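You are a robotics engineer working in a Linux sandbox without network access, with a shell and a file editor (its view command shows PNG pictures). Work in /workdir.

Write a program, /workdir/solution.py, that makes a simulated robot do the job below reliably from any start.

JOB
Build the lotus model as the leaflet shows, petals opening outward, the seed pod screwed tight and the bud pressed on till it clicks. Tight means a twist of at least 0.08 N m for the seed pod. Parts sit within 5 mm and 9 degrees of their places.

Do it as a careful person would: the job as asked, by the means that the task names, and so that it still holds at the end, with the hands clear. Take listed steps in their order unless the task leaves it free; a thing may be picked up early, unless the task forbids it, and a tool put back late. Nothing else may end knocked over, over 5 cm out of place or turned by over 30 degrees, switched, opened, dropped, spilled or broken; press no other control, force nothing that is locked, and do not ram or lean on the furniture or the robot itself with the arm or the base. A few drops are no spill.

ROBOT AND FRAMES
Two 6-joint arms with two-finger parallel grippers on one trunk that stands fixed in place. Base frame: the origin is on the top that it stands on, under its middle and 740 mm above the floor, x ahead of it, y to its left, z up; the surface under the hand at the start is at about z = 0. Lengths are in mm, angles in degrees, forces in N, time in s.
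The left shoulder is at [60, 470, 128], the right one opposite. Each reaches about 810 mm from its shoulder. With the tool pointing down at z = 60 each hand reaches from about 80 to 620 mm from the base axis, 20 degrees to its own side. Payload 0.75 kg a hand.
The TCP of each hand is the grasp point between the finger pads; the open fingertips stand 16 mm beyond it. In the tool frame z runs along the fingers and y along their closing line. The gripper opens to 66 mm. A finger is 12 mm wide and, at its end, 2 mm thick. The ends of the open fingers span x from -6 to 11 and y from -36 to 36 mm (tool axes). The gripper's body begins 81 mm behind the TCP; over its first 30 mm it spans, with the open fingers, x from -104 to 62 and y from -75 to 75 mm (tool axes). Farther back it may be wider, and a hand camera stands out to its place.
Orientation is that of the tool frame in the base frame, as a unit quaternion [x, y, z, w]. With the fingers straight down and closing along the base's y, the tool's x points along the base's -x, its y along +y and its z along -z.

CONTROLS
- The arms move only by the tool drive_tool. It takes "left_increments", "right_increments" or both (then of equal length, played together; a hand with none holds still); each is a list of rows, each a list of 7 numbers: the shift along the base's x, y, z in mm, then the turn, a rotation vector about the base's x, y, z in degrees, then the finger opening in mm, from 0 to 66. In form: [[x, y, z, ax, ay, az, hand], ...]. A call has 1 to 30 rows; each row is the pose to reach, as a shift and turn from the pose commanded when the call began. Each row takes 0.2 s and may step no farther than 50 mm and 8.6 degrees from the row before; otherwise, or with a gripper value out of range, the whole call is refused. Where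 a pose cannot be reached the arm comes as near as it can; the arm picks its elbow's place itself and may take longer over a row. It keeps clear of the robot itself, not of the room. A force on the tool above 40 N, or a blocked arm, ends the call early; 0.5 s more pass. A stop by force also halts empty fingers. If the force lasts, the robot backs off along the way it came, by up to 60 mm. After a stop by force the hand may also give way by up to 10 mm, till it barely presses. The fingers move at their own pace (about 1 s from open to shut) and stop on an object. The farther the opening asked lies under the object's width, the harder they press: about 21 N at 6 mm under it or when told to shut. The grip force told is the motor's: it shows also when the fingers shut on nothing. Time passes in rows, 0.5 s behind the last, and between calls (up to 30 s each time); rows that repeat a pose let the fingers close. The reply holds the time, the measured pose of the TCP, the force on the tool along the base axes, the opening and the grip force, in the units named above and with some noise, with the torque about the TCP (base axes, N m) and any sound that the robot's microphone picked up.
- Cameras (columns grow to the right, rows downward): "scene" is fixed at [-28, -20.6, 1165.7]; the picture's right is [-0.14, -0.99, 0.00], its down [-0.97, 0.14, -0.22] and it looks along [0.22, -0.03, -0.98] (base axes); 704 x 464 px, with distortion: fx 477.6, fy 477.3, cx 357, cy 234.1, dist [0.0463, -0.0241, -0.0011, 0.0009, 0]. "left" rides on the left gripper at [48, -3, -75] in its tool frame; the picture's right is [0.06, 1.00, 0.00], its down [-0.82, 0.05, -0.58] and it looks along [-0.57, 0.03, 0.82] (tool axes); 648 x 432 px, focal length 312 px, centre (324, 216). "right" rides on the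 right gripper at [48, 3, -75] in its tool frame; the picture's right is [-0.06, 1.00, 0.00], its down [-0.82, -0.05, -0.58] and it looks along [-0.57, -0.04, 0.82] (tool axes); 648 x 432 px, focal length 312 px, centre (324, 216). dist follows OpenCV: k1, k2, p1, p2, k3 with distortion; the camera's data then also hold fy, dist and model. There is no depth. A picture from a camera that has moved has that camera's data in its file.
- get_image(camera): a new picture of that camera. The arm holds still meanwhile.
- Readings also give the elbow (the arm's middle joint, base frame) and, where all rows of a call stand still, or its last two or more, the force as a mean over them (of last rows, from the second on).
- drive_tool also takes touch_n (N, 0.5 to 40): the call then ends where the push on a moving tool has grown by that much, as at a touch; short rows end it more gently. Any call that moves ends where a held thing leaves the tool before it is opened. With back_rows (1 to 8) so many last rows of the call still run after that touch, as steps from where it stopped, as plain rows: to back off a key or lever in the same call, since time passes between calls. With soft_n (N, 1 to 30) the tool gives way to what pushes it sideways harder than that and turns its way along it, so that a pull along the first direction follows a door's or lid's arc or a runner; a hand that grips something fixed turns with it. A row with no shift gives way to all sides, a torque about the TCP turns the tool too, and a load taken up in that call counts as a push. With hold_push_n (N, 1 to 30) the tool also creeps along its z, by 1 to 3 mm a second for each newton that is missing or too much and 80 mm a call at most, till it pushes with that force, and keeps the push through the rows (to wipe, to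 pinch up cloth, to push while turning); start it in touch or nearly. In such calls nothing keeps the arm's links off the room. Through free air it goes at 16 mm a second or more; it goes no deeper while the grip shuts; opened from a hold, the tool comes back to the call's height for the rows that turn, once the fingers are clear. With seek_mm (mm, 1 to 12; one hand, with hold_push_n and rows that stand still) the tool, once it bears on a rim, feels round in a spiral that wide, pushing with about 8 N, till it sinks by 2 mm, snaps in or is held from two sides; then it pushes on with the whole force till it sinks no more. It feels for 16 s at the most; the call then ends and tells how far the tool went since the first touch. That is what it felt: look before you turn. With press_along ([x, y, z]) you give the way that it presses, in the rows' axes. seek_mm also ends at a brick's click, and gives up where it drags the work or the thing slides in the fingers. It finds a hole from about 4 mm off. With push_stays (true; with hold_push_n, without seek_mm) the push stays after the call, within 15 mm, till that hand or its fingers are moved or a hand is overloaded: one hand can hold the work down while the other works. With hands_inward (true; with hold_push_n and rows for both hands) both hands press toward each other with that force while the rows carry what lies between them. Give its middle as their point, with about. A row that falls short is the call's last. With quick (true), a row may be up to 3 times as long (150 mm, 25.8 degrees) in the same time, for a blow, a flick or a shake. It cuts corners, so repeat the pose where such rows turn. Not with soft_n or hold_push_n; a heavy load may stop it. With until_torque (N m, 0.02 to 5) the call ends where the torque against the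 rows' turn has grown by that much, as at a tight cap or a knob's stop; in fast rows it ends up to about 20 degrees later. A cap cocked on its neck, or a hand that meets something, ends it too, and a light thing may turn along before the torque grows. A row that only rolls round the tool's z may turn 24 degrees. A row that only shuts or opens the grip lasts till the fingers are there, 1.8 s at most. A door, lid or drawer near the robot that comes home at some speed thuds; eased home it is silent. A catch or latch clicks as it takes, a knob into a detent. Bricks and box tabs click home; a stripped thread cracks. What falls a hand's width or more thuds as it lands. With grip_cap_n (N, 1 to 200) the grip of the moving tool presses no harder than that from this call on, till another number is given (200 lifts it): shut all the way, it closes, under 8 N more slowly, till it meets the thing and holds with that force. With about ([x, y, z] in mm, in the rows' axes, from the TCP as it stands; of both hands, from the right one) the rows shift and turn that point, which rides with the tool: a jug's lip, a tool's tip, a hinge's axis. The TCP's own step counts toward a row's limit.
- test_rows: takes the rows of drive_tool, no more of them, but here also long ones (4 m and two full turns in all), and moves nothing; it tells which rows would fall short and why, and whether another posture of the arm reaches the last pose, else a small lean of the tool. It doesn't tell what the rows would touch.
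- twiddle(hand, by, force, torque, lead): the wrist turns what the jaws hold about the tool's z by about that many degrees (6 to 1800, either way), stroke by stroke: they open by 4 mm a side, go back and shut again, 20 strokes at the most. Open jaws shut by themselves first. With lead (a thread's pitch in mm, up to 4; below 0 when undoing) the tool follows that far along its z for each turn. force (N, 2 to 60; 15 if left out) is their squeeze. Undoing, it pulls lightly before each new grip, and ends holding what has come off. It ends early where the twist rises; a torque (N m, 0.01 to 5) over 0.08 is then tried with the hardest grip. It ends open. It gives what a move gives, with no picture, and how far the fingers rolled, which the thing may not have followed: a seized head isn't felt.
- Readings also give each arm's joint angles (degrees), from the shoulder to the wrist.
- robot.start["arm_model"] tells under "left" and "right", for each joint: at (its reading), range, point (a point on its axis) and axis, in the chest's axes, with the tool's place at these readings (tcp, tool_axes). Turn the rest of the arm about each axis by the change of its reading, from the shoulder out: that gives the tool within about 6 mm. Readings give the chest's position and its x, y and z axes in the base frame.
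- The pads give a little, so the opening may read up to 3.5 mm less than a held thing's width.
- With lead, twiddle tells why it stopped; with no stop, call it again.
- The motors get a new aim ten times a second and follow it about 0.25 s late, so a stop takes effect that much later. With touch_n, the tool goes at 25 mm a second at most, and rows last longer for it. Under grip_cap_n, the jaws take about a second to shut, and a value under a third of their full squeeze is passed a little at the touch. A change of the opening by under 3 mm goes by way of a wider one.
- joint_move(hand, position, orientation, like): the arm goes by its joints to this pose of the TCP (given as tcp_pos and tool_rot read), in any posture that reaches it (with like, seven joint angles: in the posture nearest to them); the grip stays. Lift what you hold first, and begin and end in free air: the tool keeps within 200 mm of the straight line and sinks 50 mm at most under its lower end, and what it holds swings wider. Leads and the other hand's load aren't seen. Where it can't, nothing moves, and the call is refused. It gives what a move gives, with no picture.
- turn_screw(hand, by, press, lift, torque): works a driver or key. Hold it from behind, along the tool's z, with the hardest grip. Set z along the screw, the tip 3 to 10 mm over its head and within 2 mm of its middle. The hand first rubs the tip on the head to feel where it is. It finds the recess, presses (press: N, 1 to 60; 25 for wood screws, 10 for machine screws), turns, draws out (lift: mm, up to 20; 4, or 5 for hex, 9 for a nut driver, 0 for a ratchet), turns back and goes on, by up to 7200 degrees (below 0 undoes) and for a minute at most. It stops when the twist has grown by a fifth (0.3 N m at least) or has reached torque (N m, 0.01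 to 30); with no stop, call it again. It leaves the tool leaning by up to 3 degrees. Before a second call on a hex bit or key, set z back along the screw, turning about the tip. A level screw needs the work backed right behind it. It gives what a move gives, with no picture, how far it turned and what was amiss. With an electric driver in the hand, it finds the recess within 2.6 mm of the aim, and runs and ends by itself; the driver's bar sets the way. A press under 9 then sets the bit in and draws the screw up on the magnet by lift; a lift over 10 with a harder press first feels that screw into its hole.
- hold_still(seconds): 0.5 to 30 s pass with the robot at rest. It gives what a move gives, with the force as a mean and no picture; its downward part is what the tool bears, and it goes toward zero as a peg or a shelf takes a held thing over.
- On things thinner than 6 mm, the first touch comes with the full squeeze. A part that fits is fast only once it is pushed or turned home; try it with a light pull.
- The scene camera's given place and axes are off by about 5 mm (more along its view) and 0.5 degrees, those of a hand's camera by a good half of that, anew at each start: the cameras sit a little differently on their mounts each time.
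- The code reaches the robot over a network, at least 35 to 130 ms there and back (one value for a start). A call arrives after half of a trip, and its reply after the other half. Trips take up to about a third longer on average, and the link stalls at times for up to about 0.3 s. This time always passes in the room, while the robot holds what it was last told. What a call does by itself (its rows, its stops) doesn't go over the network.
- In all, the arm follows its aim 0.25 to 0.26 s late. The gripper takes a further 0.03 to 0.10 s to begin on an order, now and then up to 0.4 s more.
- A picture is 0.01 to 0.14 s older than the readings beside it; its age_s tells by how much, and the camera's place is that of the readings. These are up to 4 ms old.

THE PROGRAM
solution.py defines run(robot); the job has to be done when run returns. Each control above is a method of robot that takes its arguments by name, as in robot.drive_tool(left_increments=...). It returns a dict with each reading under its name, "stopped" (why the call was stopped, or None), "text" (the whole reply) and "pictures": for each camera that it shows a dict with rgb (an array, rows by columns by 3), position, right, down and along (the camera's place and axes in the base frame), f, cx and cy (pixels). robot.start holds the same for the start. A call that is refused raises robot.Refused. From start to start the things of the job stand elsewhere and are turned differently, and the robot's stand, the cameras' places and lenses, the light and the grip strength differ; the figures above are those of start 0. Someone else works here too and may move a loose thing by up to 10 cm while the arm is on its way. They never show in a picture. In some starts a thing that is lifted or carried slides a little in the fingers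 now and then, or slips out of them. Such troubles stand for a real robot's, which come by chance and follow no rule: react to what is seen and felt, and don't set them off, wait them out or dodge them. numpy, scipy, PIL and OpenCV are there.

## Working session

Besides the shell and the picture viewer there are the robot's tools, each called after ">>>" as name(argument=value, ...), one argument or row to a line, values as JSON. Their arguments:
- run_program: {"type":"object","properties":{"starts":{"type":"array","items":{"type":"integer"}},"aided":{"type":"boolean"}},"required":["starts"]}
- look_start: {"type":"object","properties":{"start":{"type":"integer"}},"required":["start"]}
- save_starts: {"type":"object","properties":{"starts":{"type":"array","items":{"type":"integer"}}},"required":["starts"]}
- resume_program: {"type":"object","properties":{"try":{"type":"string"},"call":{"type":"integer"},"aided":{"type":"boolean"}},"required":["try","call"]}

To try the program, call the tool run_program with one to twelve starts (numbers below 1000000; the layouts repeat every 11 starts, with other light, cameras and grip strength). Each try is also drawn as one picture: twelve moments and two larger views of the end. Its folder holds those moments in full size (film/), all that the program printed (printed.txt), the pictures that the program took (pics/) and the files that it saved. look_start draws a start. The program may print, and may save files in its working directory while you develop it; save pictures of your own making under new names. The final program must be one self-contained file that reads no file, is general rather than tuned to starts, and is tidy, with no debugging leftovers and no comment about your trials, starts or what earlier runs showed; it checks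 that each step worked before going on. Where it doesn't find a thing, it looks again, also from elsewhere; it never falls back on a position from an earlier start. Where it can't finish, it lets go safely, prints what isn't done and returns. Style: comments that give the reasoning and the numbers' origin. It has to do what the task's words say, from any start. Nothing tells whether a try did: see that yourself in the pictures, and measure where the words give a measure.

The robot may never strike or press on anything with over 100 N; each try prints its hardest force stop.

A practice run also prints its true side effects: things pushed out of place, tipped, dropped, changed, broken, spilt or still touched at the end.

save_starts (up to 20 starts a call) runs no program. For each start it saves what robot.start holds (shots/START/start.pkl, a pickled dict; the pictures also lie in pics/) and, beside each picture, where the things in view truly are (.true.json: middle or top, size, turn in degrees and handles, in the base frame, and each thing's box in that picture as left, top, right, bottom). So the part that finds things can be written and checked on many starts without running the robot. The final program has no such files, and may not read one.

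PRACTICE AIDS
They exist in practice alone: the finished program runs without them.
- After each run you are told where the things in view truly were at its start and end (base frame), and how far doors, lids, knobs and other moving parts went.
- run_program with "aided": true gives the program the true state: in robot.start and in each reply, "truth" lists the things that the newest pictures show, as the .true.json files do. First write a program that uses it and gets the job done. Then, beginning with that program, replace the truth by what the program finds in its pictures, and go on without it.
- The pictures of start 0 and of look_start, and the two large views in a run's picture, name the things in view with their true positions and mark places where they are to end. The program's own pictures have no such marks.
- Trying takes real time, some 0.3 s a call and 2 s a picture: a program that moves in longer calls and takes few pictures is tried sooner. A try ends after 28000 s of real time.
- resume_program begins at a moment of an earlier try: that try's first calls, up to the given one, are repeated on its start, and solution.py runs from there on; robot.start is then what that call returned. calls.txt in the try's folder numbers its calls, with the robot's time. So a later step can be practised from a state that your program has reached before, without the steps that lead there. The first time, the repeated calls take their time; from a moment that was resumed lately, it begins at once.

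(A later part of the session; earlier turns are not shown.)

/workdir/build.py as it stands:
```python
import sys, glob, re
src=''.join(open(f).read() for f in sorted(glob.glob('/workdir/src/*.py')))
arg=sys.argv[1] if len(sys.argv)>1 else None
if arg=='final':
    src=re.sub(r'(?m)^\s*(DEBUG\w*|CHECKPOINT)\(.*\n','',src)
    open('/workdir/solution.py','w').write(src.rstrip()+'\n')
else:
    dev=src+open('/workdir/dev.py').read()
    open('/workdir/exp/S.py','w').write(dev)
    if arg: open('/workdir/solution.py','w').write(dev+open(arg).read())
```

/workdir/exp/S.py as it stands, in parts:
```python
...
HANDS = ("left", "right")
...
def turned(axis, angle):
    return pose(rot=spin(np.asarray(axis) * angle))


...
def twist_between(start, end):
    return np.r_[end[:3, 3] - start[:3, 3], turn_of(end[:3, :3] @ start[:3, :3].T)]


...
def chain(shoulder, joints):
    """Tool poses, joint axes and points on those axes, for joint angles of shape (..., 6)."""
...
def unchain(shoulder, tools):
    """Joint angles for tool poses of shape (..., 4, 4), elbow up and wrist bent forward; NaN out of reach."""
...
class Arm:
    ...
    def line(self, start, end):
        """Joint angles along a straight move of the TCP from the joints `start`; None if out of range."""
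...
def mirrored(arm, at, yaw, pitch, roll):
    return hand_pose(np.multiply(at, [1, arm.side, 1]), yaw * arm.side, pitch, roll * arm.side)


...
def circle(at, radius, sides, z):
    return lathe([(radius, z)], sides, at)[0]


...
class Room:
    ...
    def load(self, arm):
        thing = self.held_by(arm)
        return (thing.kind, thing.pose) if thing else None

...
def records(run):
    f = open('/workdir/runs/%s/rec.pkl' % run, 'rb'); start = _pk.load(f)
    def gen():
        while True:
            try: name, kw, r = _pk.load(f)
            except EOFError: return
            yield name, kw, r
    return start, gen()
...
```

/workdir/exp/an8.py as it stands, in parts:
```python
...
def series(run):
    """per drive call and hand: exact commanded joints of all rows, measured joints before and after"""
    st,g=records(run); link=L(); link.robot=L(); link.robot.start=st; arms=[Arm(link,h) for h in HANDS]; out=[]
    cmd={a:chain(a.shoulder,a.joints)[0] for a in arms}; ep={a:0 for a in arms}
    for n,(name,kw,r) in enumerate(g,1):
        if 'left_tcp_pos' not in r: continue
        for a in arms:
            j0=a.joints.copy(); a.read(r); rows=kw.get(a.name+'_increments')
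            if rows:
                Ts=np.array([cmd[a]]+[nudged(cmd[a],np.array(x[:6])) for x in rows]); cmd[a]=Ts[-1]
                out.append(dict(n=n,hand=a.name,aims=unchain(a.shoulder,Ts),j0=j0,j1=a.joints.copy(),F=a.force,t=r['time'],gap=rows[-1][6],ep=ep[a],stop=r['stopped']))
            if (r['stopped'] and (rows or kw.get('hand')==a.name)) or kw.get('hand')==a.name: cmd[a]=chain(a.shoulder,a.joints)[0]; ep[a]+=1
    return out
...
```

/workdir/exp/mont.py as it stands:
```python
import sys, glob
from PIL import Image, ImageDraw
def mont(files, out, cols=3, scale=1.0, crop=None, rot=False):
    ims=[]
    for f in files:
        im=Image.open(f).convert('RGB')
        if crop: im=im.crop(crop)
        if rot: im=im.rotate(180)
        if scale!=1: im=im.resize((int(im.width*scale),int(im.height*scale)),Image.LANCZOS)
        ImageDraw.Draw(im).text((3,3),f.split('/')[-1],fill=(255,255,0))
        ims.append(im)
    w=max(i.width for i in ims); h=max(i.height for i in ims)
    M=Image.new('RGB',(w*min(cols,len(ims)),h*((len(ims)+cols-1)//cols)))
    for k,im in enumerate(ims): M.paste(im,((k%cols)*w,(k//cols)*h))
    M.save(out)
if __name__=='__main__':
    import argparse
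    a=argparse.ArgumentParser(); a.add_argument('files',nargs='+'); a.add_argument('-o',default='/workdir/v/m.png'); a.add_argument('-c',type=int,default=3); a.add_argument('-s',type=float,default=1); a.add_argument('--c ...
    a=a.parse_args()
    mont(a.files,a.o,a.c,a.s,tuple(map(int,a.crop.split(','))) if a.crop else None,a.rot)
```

```bash
cd /workdir; ls runs/011_start27/dv | awk -F_ '$1>=608' | tr '\n' ' '; python3 exp/mont.py runs/011_start27/dv/0608_sight_small_l* runs/011_start27/dv/0622* runs/011_start27/dv/0628* runs/011_start27/dv/0635* runs/011_start27/dv/0702* runs/011_start27/dv/0708* -o v/a.png -c 2 -s 0.62
```

```text
0612_sight_small_l.jpg 0612_sight_small_r.jpg 0615_sight_small_l.jpg 0615_sight_stem_l.jpg 0622_watch_small_l.jpg 0628_watch_small_l.jpg 0635_watch_small_l.jpg 0649_sight_small_r.jpg 0658_sight_small_r.jpg 0662_sight_small_r.jpg 0665_sight_small_l.jpg 0676_sight_small_l.jpg 0676_sight_small_r.jpg 0679_sight_small_l.jpg 0681_sight_small_r.jpg 0691_sight_small_l.jpg 0691_sight_small_r.jpg 0695_sight_small_r.jpg 0695_sight_stem_r.jpg 0702_watch_small_r.jpg 0708_watch_small_r.jpg 0715_watch_small_r.jpg 0731_sight_small_r.jpg 0739_sight_small_r.jpg 0741_sight_small_r.jpg 0744_sight_small_l.jpg 0757_sight_small_l.jpg 0757_sight_small_r.jpg 0760_sight_small_l.jpg 0760_sight_stem_l.jpg 0765_watch_small_l.jpg 0771_watch_small_l.jpg 0776_watch_small_l.jpg Traceback (most recent call last):
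  File "/workdir/exp/mont.py", line 20, in <module>
    mont(a.files,a.o,a.c,a.s,tuple(map(int,a.crop.split(','))) if a.crop else None,a.rot)
    ~~~~^^^^^^^^^^^^^^^^^^^^^^^^^^^^^^^^^^^^^^^^^^^^^^^^^^^^^^^^^^^^^^^^^^^^^^^^^^^^^^^^^
  File "/workdir/exp/mont.py", line 6, in mont
    im=Image.open(f).convert('RGB')
       ~~~~~~~~~~^^^
    fp = builtins.open(filename, "rb")
FileNotFoundError: [Errno 2] No such file or directory: 'runs/011_start27/dv/0608_sight_small_l*'
```

```bash
cd /workdir/exp; cat > an9.py <<'EOF'
import pickle,numpy as np
np.set_printoptions(precision=2,suppress=True,linewidth=200)
f=lambda v:' '.join('%5.2f'%x for x in v)
for s in (22,24):
    log=pickle.load(open('/workdir/runs/012_start%d/log.pkl'%s,'rb'))
    for P in (0,1):
        L=[x for x in log if x[0]==P]
        if s==22 and P==0:
            for _,tag,ds,e in L:
                if tag in('in','still','j5'): print(tag.ljust(6),f(e[0]),'|',f(e[1]))
        for h in (0,1):
            print('--',s,P,h)
            for tag in ('approach1','approach-1','degauss1','degauss2','reset'):
                E=np.array([e[h]-ds[-1] for _,t,ds,e in L if t==tag]); print(tag.ljust(11),'mean',f(E.mean(0)),' sd',f(E.std(0)))
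import cv2
im=np.full((4*240,6*260,3),255,np.uint8)
for r,(s,P) in enumerate([(22,0),(22,1),(24,0),(24,1)]):
    log=pickle.load(open('/workdir/runs/012_start%d/log.pkl'%s,'rb')); L=[x for x in log if x[0]==P and x[1]=='stair']
    B=np.array([0.15,1.0,0.55,0.2,0.35,0.2])
    for j in range(6):
        cv2.rectangle(im,(j*260,r*240),(j*260+259,r*240+239),(200,200,200)); cv2.line(im,(j*260+25,r*240+225),(j*260+235,r*240+15),(200,200,200))
        for h,c in((0,(0,0,255)),(1,(255,0,0))):
            pts=np.array([(j*260+130+35*ds[0][j]/B[j],r*240+120-35*e[h][j]/B[j]) for _,_,ds,e in L]).astype(np.int32); cv2.polylines(im,[pts],False,c,1,cv2.LINE_AA)
cv2.imwrite('../v/b.png',im)
EOF
python3 an9.py; cd ..; python3 exp/mont.py runs/011_start27/dv/0612_sight_small_l* runs/011_start27/dv/0622* runs/011_start27/dv/0628* runs/011_start27/dv/0635* runs/011_start27/dv/0702* runs/011_start27/dv/0708* -o v/a.png -c 3 -s 0.9 --crop 350,0,950,560
```

```text
in      0.14  0.93 -1.38 -0.10  0.35 -0.06 |  0.15 -0.21  0.52 -0.20 -0.21  0.45
still   0.12  1.00 -1.52 -0.11  0.35 -0.06 |  0.17 -0.13  0.41 -0.20 -0.23  0.46
still   0.12  1.03 -1.56 -0.11  0.38 -0.07 |  0.19 -0.09  0.33 -0.20 -0.23  0.46
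still   0.09  1.05 -1.60 -0.12  0.38 -0.07 |  0.22 -0.09  0.32 -0.22 -0.23  0.44
still   0.10  1.10 -1.68 -0.19  0.38 -0.07 |  0.22  0.00  0.20 -0.19 -0.24  0.44
still   0.08  1.17 -1.79 -0.19  0.48 -0.05 |  0.24  0.09  0.11 -0.18 -0.23  0.45
j5      0.07  1.18 -1.58 -0.19  0.19 -0.54 |  0.24  0.05  0.31 -0.19 -0.51 -0.34
j5      0.04  1.17 -1.47 -0.22  0.20  0.93 |  0.25  0.07  0.32 -0.19 -0.51  1.04
j5      0.04  1.16 -1.42 -0.21  0.17 -0.55 |  0.25  0.07  0.34 -0.19 -0.58 -0.05
j5     -0.04  1.19 -1.46  0.01  0.20  0.53 |  0.25  0.04  0.40 -0.19 -0.60  0.98
j5     -0.06  1.19 -1.47  0.01  0.19 -0.93 |  0.25  0.05  0.41 -0.19 -0.61 -0.34
j5     -0.07  1.19 -1.47 -0.00  0.19  0.84 |  0.25  0.06  0.49 -0.19 -0.65  0.98
-- 22 0 0
approach1   mean -0.02  0.30 -0.60  0.05  0.30  0.17  sd  0.09  0.19  0.26  0.06  0.22  0.13
approach-1  mean  0.02  0.74 -0.66 -0.01  0.05  0.00  sd  0.09  0.17  0.21  0.05  0.08  0.15
degauss1    mean -0.03  0.80 -0.80  0.05  0.12  0.00  sd  0.05  0.38  0.25  0.06  0.15  0.12
degauss2    mean -0.01  0.45 -0.68 -0.04  0.09  0.06  sd  0.07  0.13  0.22  0.03  0.10  0.15
reset       mean -0.06  0.56 -0.73 -0.01  0.16 -0.01  sd  0.06  0.18  0.17  0.09  0.16  0.11
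-- 22 0 1
approach1   mean  0.04 -0.71  1.34 -0.07 -0.55  0.27  sd  0.03  0.22  0.29  0.08  0.18  0.06
approach-1  mean  0.13 -0.05  1.01 -0.10 -0.72  0.21  sd  0.05  0.12  0.26  0.11  0.15  0.17
degauss1    mean  0.11 -0.39  1.23 -0.14 -0.72  0.17  sd  0.09  0.39  0.22  0.06  0.11  0.14
degauss2    mean  0.08 -0.47  1.27 -0.07 -0.76  0.21  sd  0.07  0.30  0.42  0.05  0.19  0.12
reset       mean  0.12 -0.65  1.42 -0.05 -0.78  0.26  sd  0.10  0.21  0.30  0.06  0.11  0.22
-- 22 1 0
approach1   mean -0.29  0.74 -0.20  1.02  0.22 -0.98  sd  0.17  0.13  0.13  0.33  0.11  0.43
approach-1  mean -0.40  0.37 -0.50  1.13 -0.04 -1.19  sd  0.13  0.10  0.11  0.14  0.16  0.19
degauss1    mean -0.42  0.83 -0.37  1.05 -0.01 -1.09  sd  0.10  0.17  0.13  0.24  0.09  0.39
degauss2    mean -0.36  0.58 -0.37  1.08 -0.06 -1.11  sd  0.19  0.13  0.14  0.34  0.22  0.42
reset       mean -0.43  0.51 -0.44  1.17  0.00 -1.21  sd  0.21  0.19  0.10  0.37  0.19  0.42
-- 22 1 1
approach1   mean  0.54 -0.17  0.71 -1.49  0.08  1.83  sd  0.13  0.11  0.15  0.19  0.13  0.19
approach-1  mean  0.55 -0.27  0.31 -1.21 -0.12  1.44  sd  0.11  0.14  0.14  0.31  0.05  0.27
degauss1    mean  0.38  0.07  0.44 -1.23  0.09  1.40  sd  0.12  0.13  0.12  0.21  0.13  0.24
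degauss2    mean  0.49 -0.10  0.29 -1.33 -0.01  1.61  sd  0.19  0.17  0.18  0.23  0.13  0.33
reset       mean  0.46 -0.22  0.38 -1.31  0.01  1.51  sd  0.23  0.18  0.18  0.34  0.20  0.44
-- 24 0 0
approach1   mean  0.08 -0.01  0.19 -0.06  0.04 -0.02  sd  0.08  0.07  0.07  0.09  0.13  0.18
approach-1  mean  0.13  0.37 -0.11 -0.14 -0.12 -0.12  sd  0.05  0.07  0.09  0.06  0.10  0.12
degauss1    mean  0.14  0.40  0.19 -0.09 -0.20 -0.04  sd  0.05  0.25  0.11  0.05  0.12  0.14
degauss2    mean  0.09  0.10  0.24 -0.14 -0.22 -0.07  sd  0.07  0.09  0.13  0.07  0.15  0.09
reset       mean  0.04  0.03  0.22 -0.10 -0.20 -0.17  sd  0.05  0.14  0.16  0.08  0.15  0.12
-- 24 0 1
approach1   mean -0.14 -0.06  0.13  0.05  0.01  0.04  sd  0.05  0.10  0.17  0.05  0.14  0.16
approach-1  mean -0.12  0.40 -0.31  0.09  0.06 -0.00  sd  0.04  0.15  0.29  0.08  0.13  0.08
degauss1    mean -0.16  0.32  0.07  0.08 -0.03 -0.07  sd  0.04  0.34  0.16  0.05  0.09  0.13
degauss2    mean -0.15  0.11  0.05  0.11 -0.08 -0.02  sd  0.06  0.15  0.28  0.07  0.16  0.13
reset       mean -0.17 -0.03  0.12  0.15 -0.13 -0.01  sd  0.05  0.08  0.14  0.06  0.08  0.14
-- 24 1 0
approach1   mean -0.21  0.48  0.29  0.78  0.12 -0.93  sd  0.10  0.07  0.09  0.17  0.10  0.28
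approach-1  mean -0.12  0.05  0.12  0.42 -0.17 -0.70  sd  0.09  0.08  0.08  0.22  0.14  0.29
degauss1    mean -0.17  0.37  0.36  0.53 -0.10 -0.67  sd  0.06  0.08  0.09  0.21  0.10  0.20
degauss2    mean -0.23  0.30  0.18  0.64 -0.20 -0.81  sd  0.05  0.07  0.13  0.25  0.06  0.26
reset       mean -0.19  0.19  0.23  0.58 -0.17 -0.67  sd  0.07  0.10  0.11  0.26  0.10  0.28
-- 24 1 1
approach1   mean  0.12  0.36  0.15 -0.92  0.16  1.18  sd  0.07  0.11  0.08  0.21  0.12  0.24
approach-1  mean  0.07 -0.09  0.08 -0.55 -0.03  0.55  sd  0.09  0.09  0.09  0.15  0.17  0.15
degauss1    mean  0.07  0.28  0.19 -0.73  0.02  0.83  sd  0.08  0.10  0.06  0.24  0.18  0.33
degauss2    mean  0.12  0.11  0.12 -0.90 -0.04  1.07  sd  0.10  0.08  0.09  0.26  0.14  0.41
reset       mean  0.15  0.06  0.16 -0.87 -0.04  0.92  sd  0.11  0.08  0.10  0.17  0.11  0.31
```

View /workdir/v/b.png

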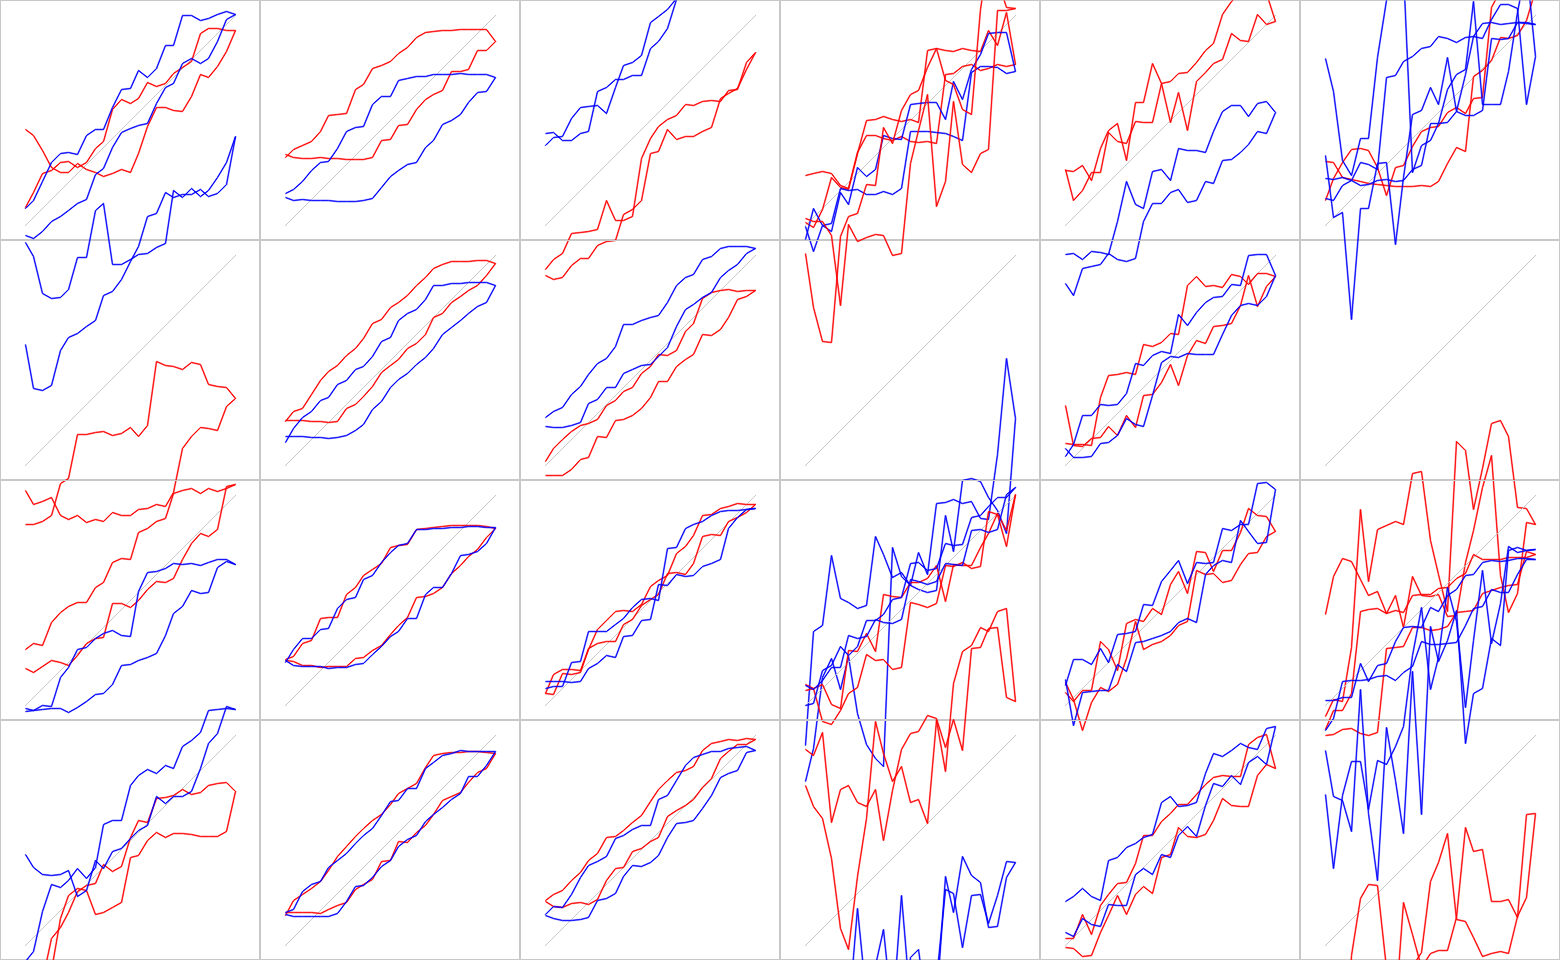

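View /workdir/v/a.png

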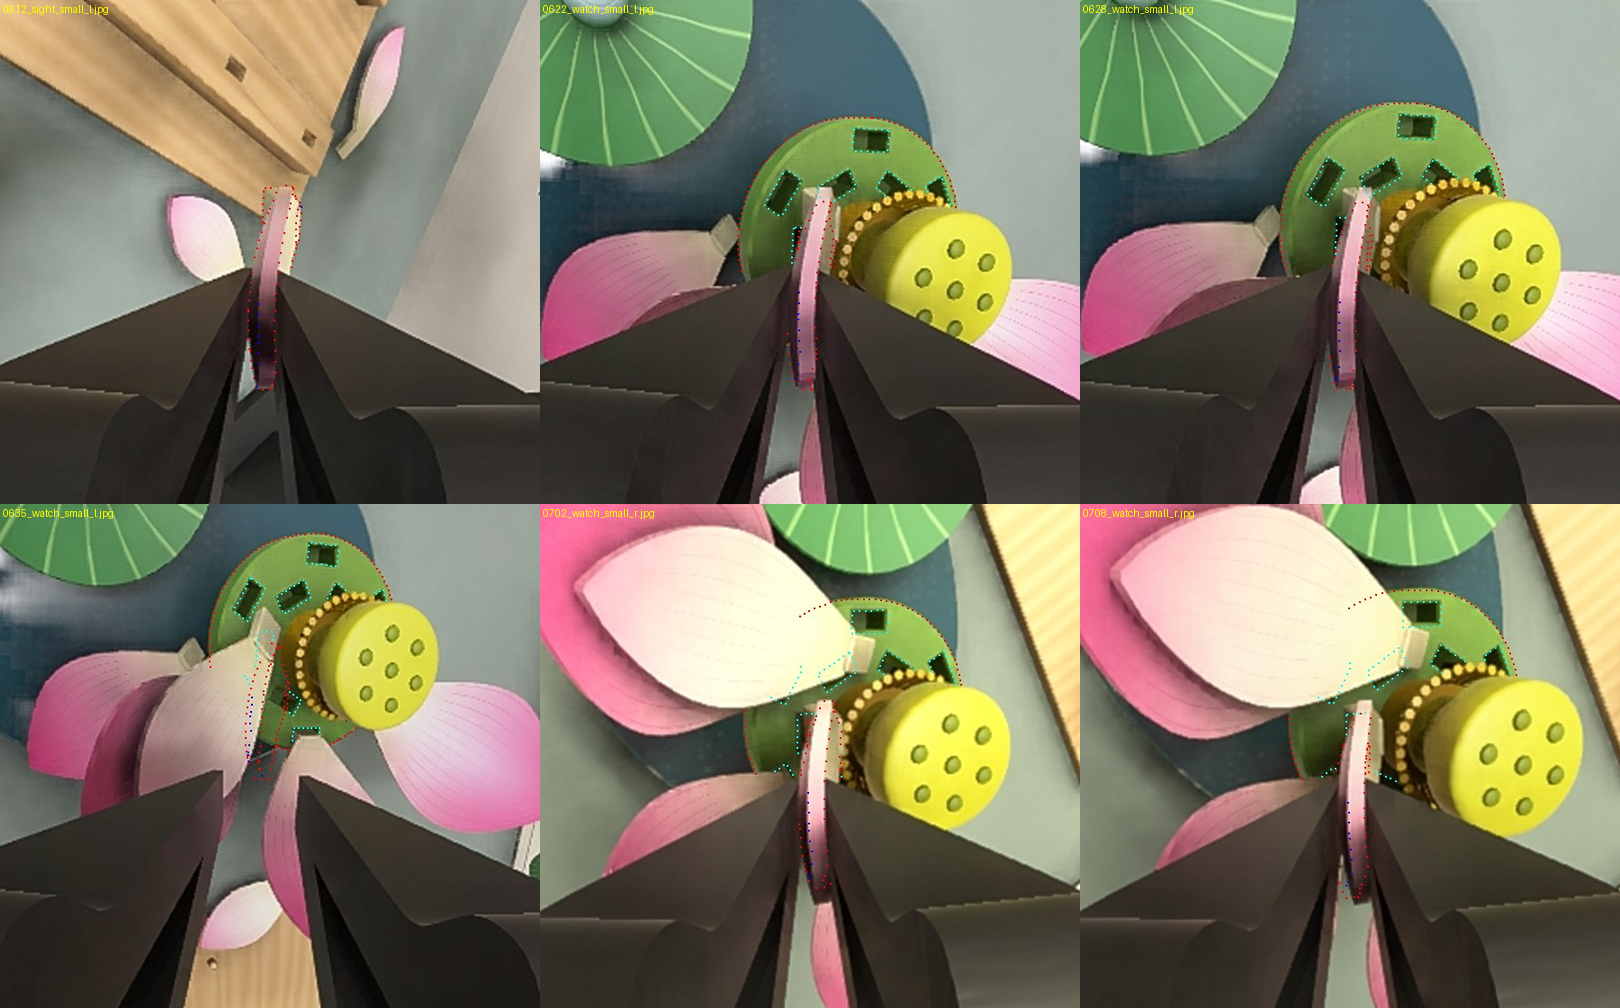

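```bash
cd /workdir/exp; cat > an10.py <<'EOF'
from g0 import *
from an8 import series
f=lambda v:' '.join('%5.2f'%x for x in v)
for s in (22,24):
    log=pickle.load(open('/workdir/runs/012_start%d/log.pkl'%s,'rb'))
    for P,place in enumerate((((400, 150, 230), -40, 0, 0), ((260, 170, 240), 20, 0, 0))):
        for h in (0,1):
            class A: side=1-2*h
            sh=np.array([60,470*A.side,128.]); g=unchain(sh,mirrored(A,*place)@turned(X,45*P*A.side)); R=[];J=[]
            for tag in ('approach1','approach-1','degauss2','reset'):
                E=np.array([e[h]-ds[-1] for p,t,ds,e in log if t==tag and p==P]); E-=E.mean(0); J+=list(E)
                R+=[twist_between(chain(sh,g)[0],chain(sh,g+e)[0]) for e in E]
            R=np.array(R);J=np.array(J);c=np.corrcoef(J.T)
            print(s,P,h,'g',g.round(),'cart sd',f(R.std(0)),'corr 12 14 24 03 05 35',f([c[1,2],c[1,4],c[2,4],c[0,3],c[0,5],c[3,5]]))
log=pickle.load(open('/workdir/runs/012_start24/log.pkl','rb'))
for p,t,ds,e in log:
    if p==1 and t in('in','still','j5','reset'): print(t.ljust(6),f(e[0]),'|',f(e[1]))
st,g=records('012_start24')
for n,(name,kw,r) in enumerate(g):
    if n==20: print(kw,{k:v for k,v in r.items() if 'left' in k or not('right' in k)})
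EOF
OMP_NUM_THREADS=1 python3 an10.py
```

```text
22 0 0 g [-43.  23.  58.   0.  99.  -3.] cart sd  0.71  0.58  1.52  0.14  0.12  0.12 corr 12 14 24 03 05 35 -0.26 -0.10 -0.68 -0.08  0.51 -0.07
22 0 1 g [43. 23. 58. -0. 99.  3.] cart sd  0.80  0.70  2.02  0.19  0.18  0.12 corr 12 14 24 03 05 35 -0.34 -0.05 -0.66 -0.42  0.80 -0.22
22 1 0 g [-48. -25. 123. -24.  41. -55.] cart sd  0.65  0.62  0.71  0.11  0.09  0.16 corr 12 14 24 03 05 35 -0.47 -0.37 -0.30 -0.87  0.86 -0.94
22 1 1 g [ 48. -25. 123.  24.  41.  55.] cart sd  0.74  0.78  1.07  0.12  0.11  0.14 corr 12 14 24 03 05 35 -0.36 -0.22 -0.38 -0.68  0.77 -0.93
24 0 0 g [-43.  23.  58.   0.  99.  -3.] cart sd  0.43  0.50  0.82  0.12  0.11  0.11 corr 12 14 24 03 05 35 -0.45  0.22 -0.56 -0.39  0.48 -0.14
24 0 1 g [43. 23. 58. -0. 99.  3.] cart sd  0.45  0.48  0.69  0.10  0.09  0.12 corr 12 14 24 03 05 35 -0.81  0.67 -0.76 -0.35  0.39 -0.30
24 1 0 g [-48. -25. 123. -24.  41. -55.] cart sd  0.46  0.46  0.63  0.09  0.13  0.14 corr 12 14 24 03 05 35 -0.51  0.04 -0.32 -0.58  0.65 -0.89
24 1 1 g [ 48. -25. 123.  24.  41.  55.] cart sd  0.40  0.53  0.63  0.12  0.12  0.16 corr 12 14 24 03 05 35 -0.45  0.05 -0.41 -0.42  0.51 -0.87
in     -0.09  0.12  0.16  0.11  0.03 -0.43 | -0.09  0.12 -0.03 -0.29  0.07  0.74
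still  -0.17  0.01  0.26  0.51 -0.16 -0.64 | -0.08  0.12 -0.02 -0.29  0.07  0.74
still  -0.19 -0.02  0.28  0.51 -0.17 -0.64 | -0.08  0.06  0.05 -0.29  0.04  0.74
still  -0.20 -0.05  0.33  0.50 -0.18 -0.64 | -0.07  0.04  0.06 -0.29  0.05  0.74
still  -0.29 -0.07  0.38  0.60 -0.25 -0.75 | -0.02 -0.04  0.14 -0.30  0.00  0.75
still  -0.28 -0.17  0.48  0.59 -0.35 -0.75 |  0.03 -0.07  0.19 -0.29 -0.04  0.76
j5     -0.28 -0.18  0.49  0.31 -0.36 -1.34 |  0.20 -0.08  0.20 -0.72 -0.04  0.62
j5     -0.29 -0.18  0.49  0.39 -0.36 -0.15 |  0.29 -0.10  0.25 -0.84 -0.18  2.11
j5     -0.31 -0.19  0.49  0.23 -0.35 -1.15 |  0.31 -0.11  0.28 -0.61 -0.17  0.02
j5     -0.33 -0.20  0.49  0.31 -0.43  0.26 |  0.31 -0.14  0.30 -0.61 -0.17  1.84
j5     -0.27 -0.23  0.54  0.32 -0.52 -1.55 |  0.29 -0.15  0.30 -0.64 -0.17  0.51
j5     -0.27 -0.25  0.57  0.01 -0.57  0.56 |  0.31 -0.17  0.31 -0.70 -0.24  1.75
reset  -0.05  0.10  0.31  0.32 -0.11 -0.25 |  0.27 -0.02  0.18 -1.11 -0.14  1.25
reset  -0.12  0.13  0.30  0.53 -0.24 -0.53 | -0.09 -0.06  0.28 -0.59  0.05  0.34
reset  -0.18  0.23  0.27  0.62 -0.33 -0.45 | -0.02  0.04  0.20 -0.92  0.03  0.83
reset  -0.20  0.01  0.27  0.80 -0.14 -0.94 |  0.10  0.12  0.19 -0.92 -0.21  1.14
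reset  -0.21  0.19  0.28  0.69 -0.13 -0.85 |  0.20  0.02  0.15 -0.89  0.03  1.04
reset  -0.33  0.15  0.29  0.79 -0.24 -1.04 |  0.14  0.12  0.24 -0.80 -0.09  0.67
reset  -0.12  0.24  0.10 -0.02 -0.03 -0.16 |  0.28  0.06  0.02 -0.73 -0.13  0.72
reset  -0.28  0.25  0.11  0.68 -0.35 -0.78 |  0.19  0.04 -0.04 -0.61  0.15  0.83
reset  -0.17  0.34  0.09  0.33 -0.05 -0.53 |  0.10  0.06  0.31 -0.91 -0.15  0.74
reset  -0.25  0.12  0.21  1.01 -0.14 -1.05 |  0.18 -0.08  0.18 -0.90 -0.05  1.17
reset  -0.17  0.37  0.11  0.71 -0.15 -0.84 |  0.24  0.17  0.15 -0.79 -0.03  0.74
reset  -0.17  0.13  0.48  0.53 -0.17 -0.62 |  0.19  0.20  0.03 -1.21  0.13  1.55
{'left_increments': [[0.28842796234857815, 0.3842103425926098, -2.7918962159267267, 0.36494495892654116, 0.30811568845901394, -0.0016833222376187902, 66.0]], 'right_increments': [[-0.36604092406037125, 0.3111628492167142, -2.7918962159267267, -0.2854527539029848, 0.3829318814223598, -0.0016833222376183734, 66.0]]} {'stopped': None, 'time': 26.3, 'left_tcp_pos': [398.2, 146.6, 249.1], 'left_tool_rot': [0.338, 0.941, -0.016, 0.026], 'left_contact_force': [-2.8, 1.0, -0.5], 'left_wrist_torque': [-0.11, -0.18, 0.04], 'left_opening': 66.1, 'left_gripper_force': 0.0, 'left_joint angles': [43.5, 20.8, 0.0, 57.4, 0.5, 98.4, 4.0], 'left_elbow': [177.8, 356.4, 386.7], "left joints allow a turn about the tool's z of": [170.0, -170.0], 'chest position': [-0.2, -0.1, 127.9], 'chest axes': [[1.0, 0.0, 0.0], [0.0, 1.0, 0.0], [0.0, 0.0, 1.0]], 'pictures': {}}
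```

```bash
cd /workdir/exp; sed -i 's/F=a.force,/F=a.force,M=np.array(r[a.name+"_wrist_torque"]),sh=a.shoulder,/' an8.py; cat > an11.py <<'EOF'
from g0 import *
from an8 import series
f=lambda v:' '.join('%6.3f'%x for x in v)
def tau(s):
    T,ax,pt=chain(s['sh'],s['j1']); return np.c_[np.cross(ax,T[:3,3]-pt)/1000,ax]@np.r_[s['F'],s['M']]
im=np.full((3*260,6*260,3),255,np.uint8)
for r,run in enumerate(('011_start22','011_start24','011_start27')):
    S_=series(run); D=[]
    for h in HANDS:
        L=[s for s in S_ if s['hand']==h]
        for a,b in zip(L,L[1:]):
            if a['ep']==b['ep'] and abs(a['j1']-b['j1']).max()<4: D.append((b['aims'][-1]-b['j1']-a['aims'][-1]+a['j1'],tau(b)-tau(a)))
    D=np.array(D); K=(D[:,1]**2).sum(0)/(D[:,0]*D[:,1]).sum(0); K2=(D[:,0]*D[:,1]).sum(0)/(D[:,0]**2).sum(0)
    print(run,len(D),'K',f(K),'|',f(K2),'| res deg',f((D[:,0]-D[:,1]/K).std(0)/1.41))
    for j in range(6):
        cv2.rectangle(im,(j*260,r*260),(j*260+259,r*260+259),(200,200,200))
        for x,y in zip(D[:,0,j],D[:,1,j]/K[j]): cv2.circle(im,(int(j*260+130+x*50),int(r*260+130-y*50)),1,(0,0,0),-1)
    T=np.array([tau(s) for s in S_]); print('  tau pct 5/50/95',f(np.percentile(T,5,axis=0)),'|',f(np.median(T,axis=0)),'|',f(np.percentile(T,95,axis=0)))
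cv2.imwrite('../v/b.png',im)
im=np.full((4*240,6*260,3),255,np.uint8)
for r,(s,P) in enumerate([(22,0),(22,1),(24,0),(24,1)]):
    S_=series('012_start%d'%s)
    for h,c in (('left',(0,0,255)),('right',(255,0,0))):
        L=[x for x in S_ if x['hand']==h]; k=[i for i,x in enumerate(L) if len(x['aims'])==4 and abs(x['aims'][1]-x['aims'][3]).max()<1e-3 and i>5][P]; L=L[k:k+50]
        T=np.array([tau(x) for x in L]); J=np.array([x['j1'] for x in L]); J-=J.mean(0)
        for j in range(6):
            cv2.line(im,(j*260,r*240+120),(j*260+250,r*240+120),(200,200,200))
            pts=np.c_[j*260+130+J[:,j]/abs(J[:,j]).max()*110,r*240+120-T[:,j]/K[j]*[300,80,150,300,200,300][j]].astype(np.int32); cv2.polylines(im,[pts],False,c,1,cv2.LINE_AA)
cv2.imwrite('../v/c.png',im)
EOF
OMP_NUM_THREADS=1 python3 an11.py; python3 mont.py ../v/b.png ../v/c.png -o ../v/a.png -c 1 -s 0.8
```

```text
011_start22 185 K -13.735 -4.537 -10.978 -3.233 663.922 -1.381 | -1.393 -0.958 -4.121 -0.260  0.021 -0.017 | res deg  0.072  0.483  0.168  0.174  0.214  0.240
  tau pct 5/50/95 -0.609 -1.845 -2.625 -0.270 -1.659 -0.060 | -0.020  0.000 -0.153 -0.010  0.080 -0.004 |  0.660  1.648  2.926  0.300  1.999  0.064
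011_start24 173 K -22.986 -4.891 -8.007 -7.433 67.397 -3.423 | -1.885 -0.781 -3.856 -0.344  0.264 -0.006 | res deg  0.086  0.547  0.220  0.173  0.254  0.190
  tau pct 5/50/95 -1.166 -2.994 -3.316 -0.824 -2.150 -0.053 | -0.049 -0.048  0.110 -0.002  0.043 -0.000 |  1.064  1.952  3.652  0.305  2.373  0.046
011_start27 355 K -26.041 -3.158 -8.411 -5.741 49.906 -0.799 | -1.546 -1.280 -4.235 -0.259  0.281 -0.028 | res deg  0.090  0.497  0.183  0.206  0.241  0.241
  tau pct 5/50/95 -1.671 -3.510 -3.027 -0.903 -1.960 -0.057 |  0.016 -0.039 -0.116 -0.027  0.016 -0.001 |  1.118  1.929  3.190  0.444  2.107  0.058
```

View /workdir/v/a.png

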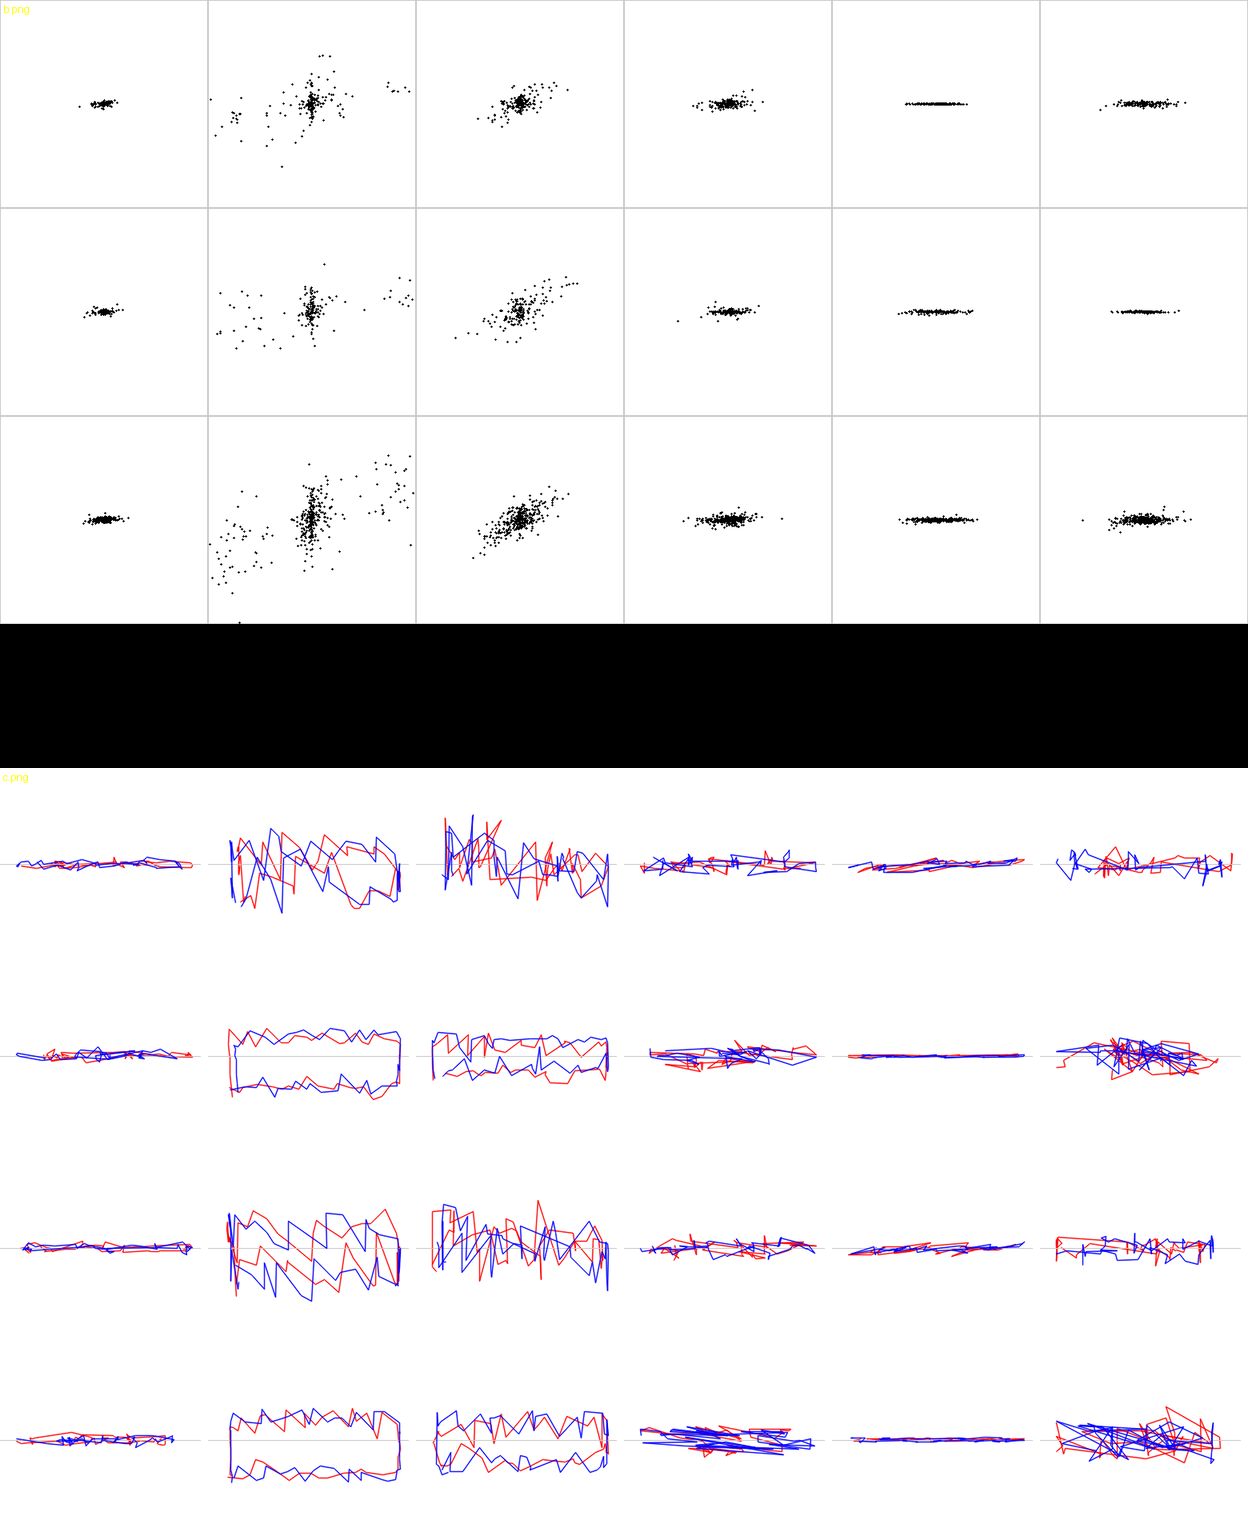

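```bash
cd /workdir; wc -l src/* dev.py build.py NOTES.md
```

```text
    25 src/00_head.py
    84 src/10_geometry.py
   283 src/20_arm.py
   211 src/30_calib.py
   113 src/40_shape.py
   102 src/45_parts.py
   213 src/50_seeing.py
   179 src/55_finding.py
   202 src/60_room.py
    91 src/70_grasps.py
   149 src/75_plan.py
   230 src/80_hands.py
     1 src/80_job.py
   106 src/90_job.py
   127 dev.py
    10 build.py
    33 NOTES.md
  2159 total
```

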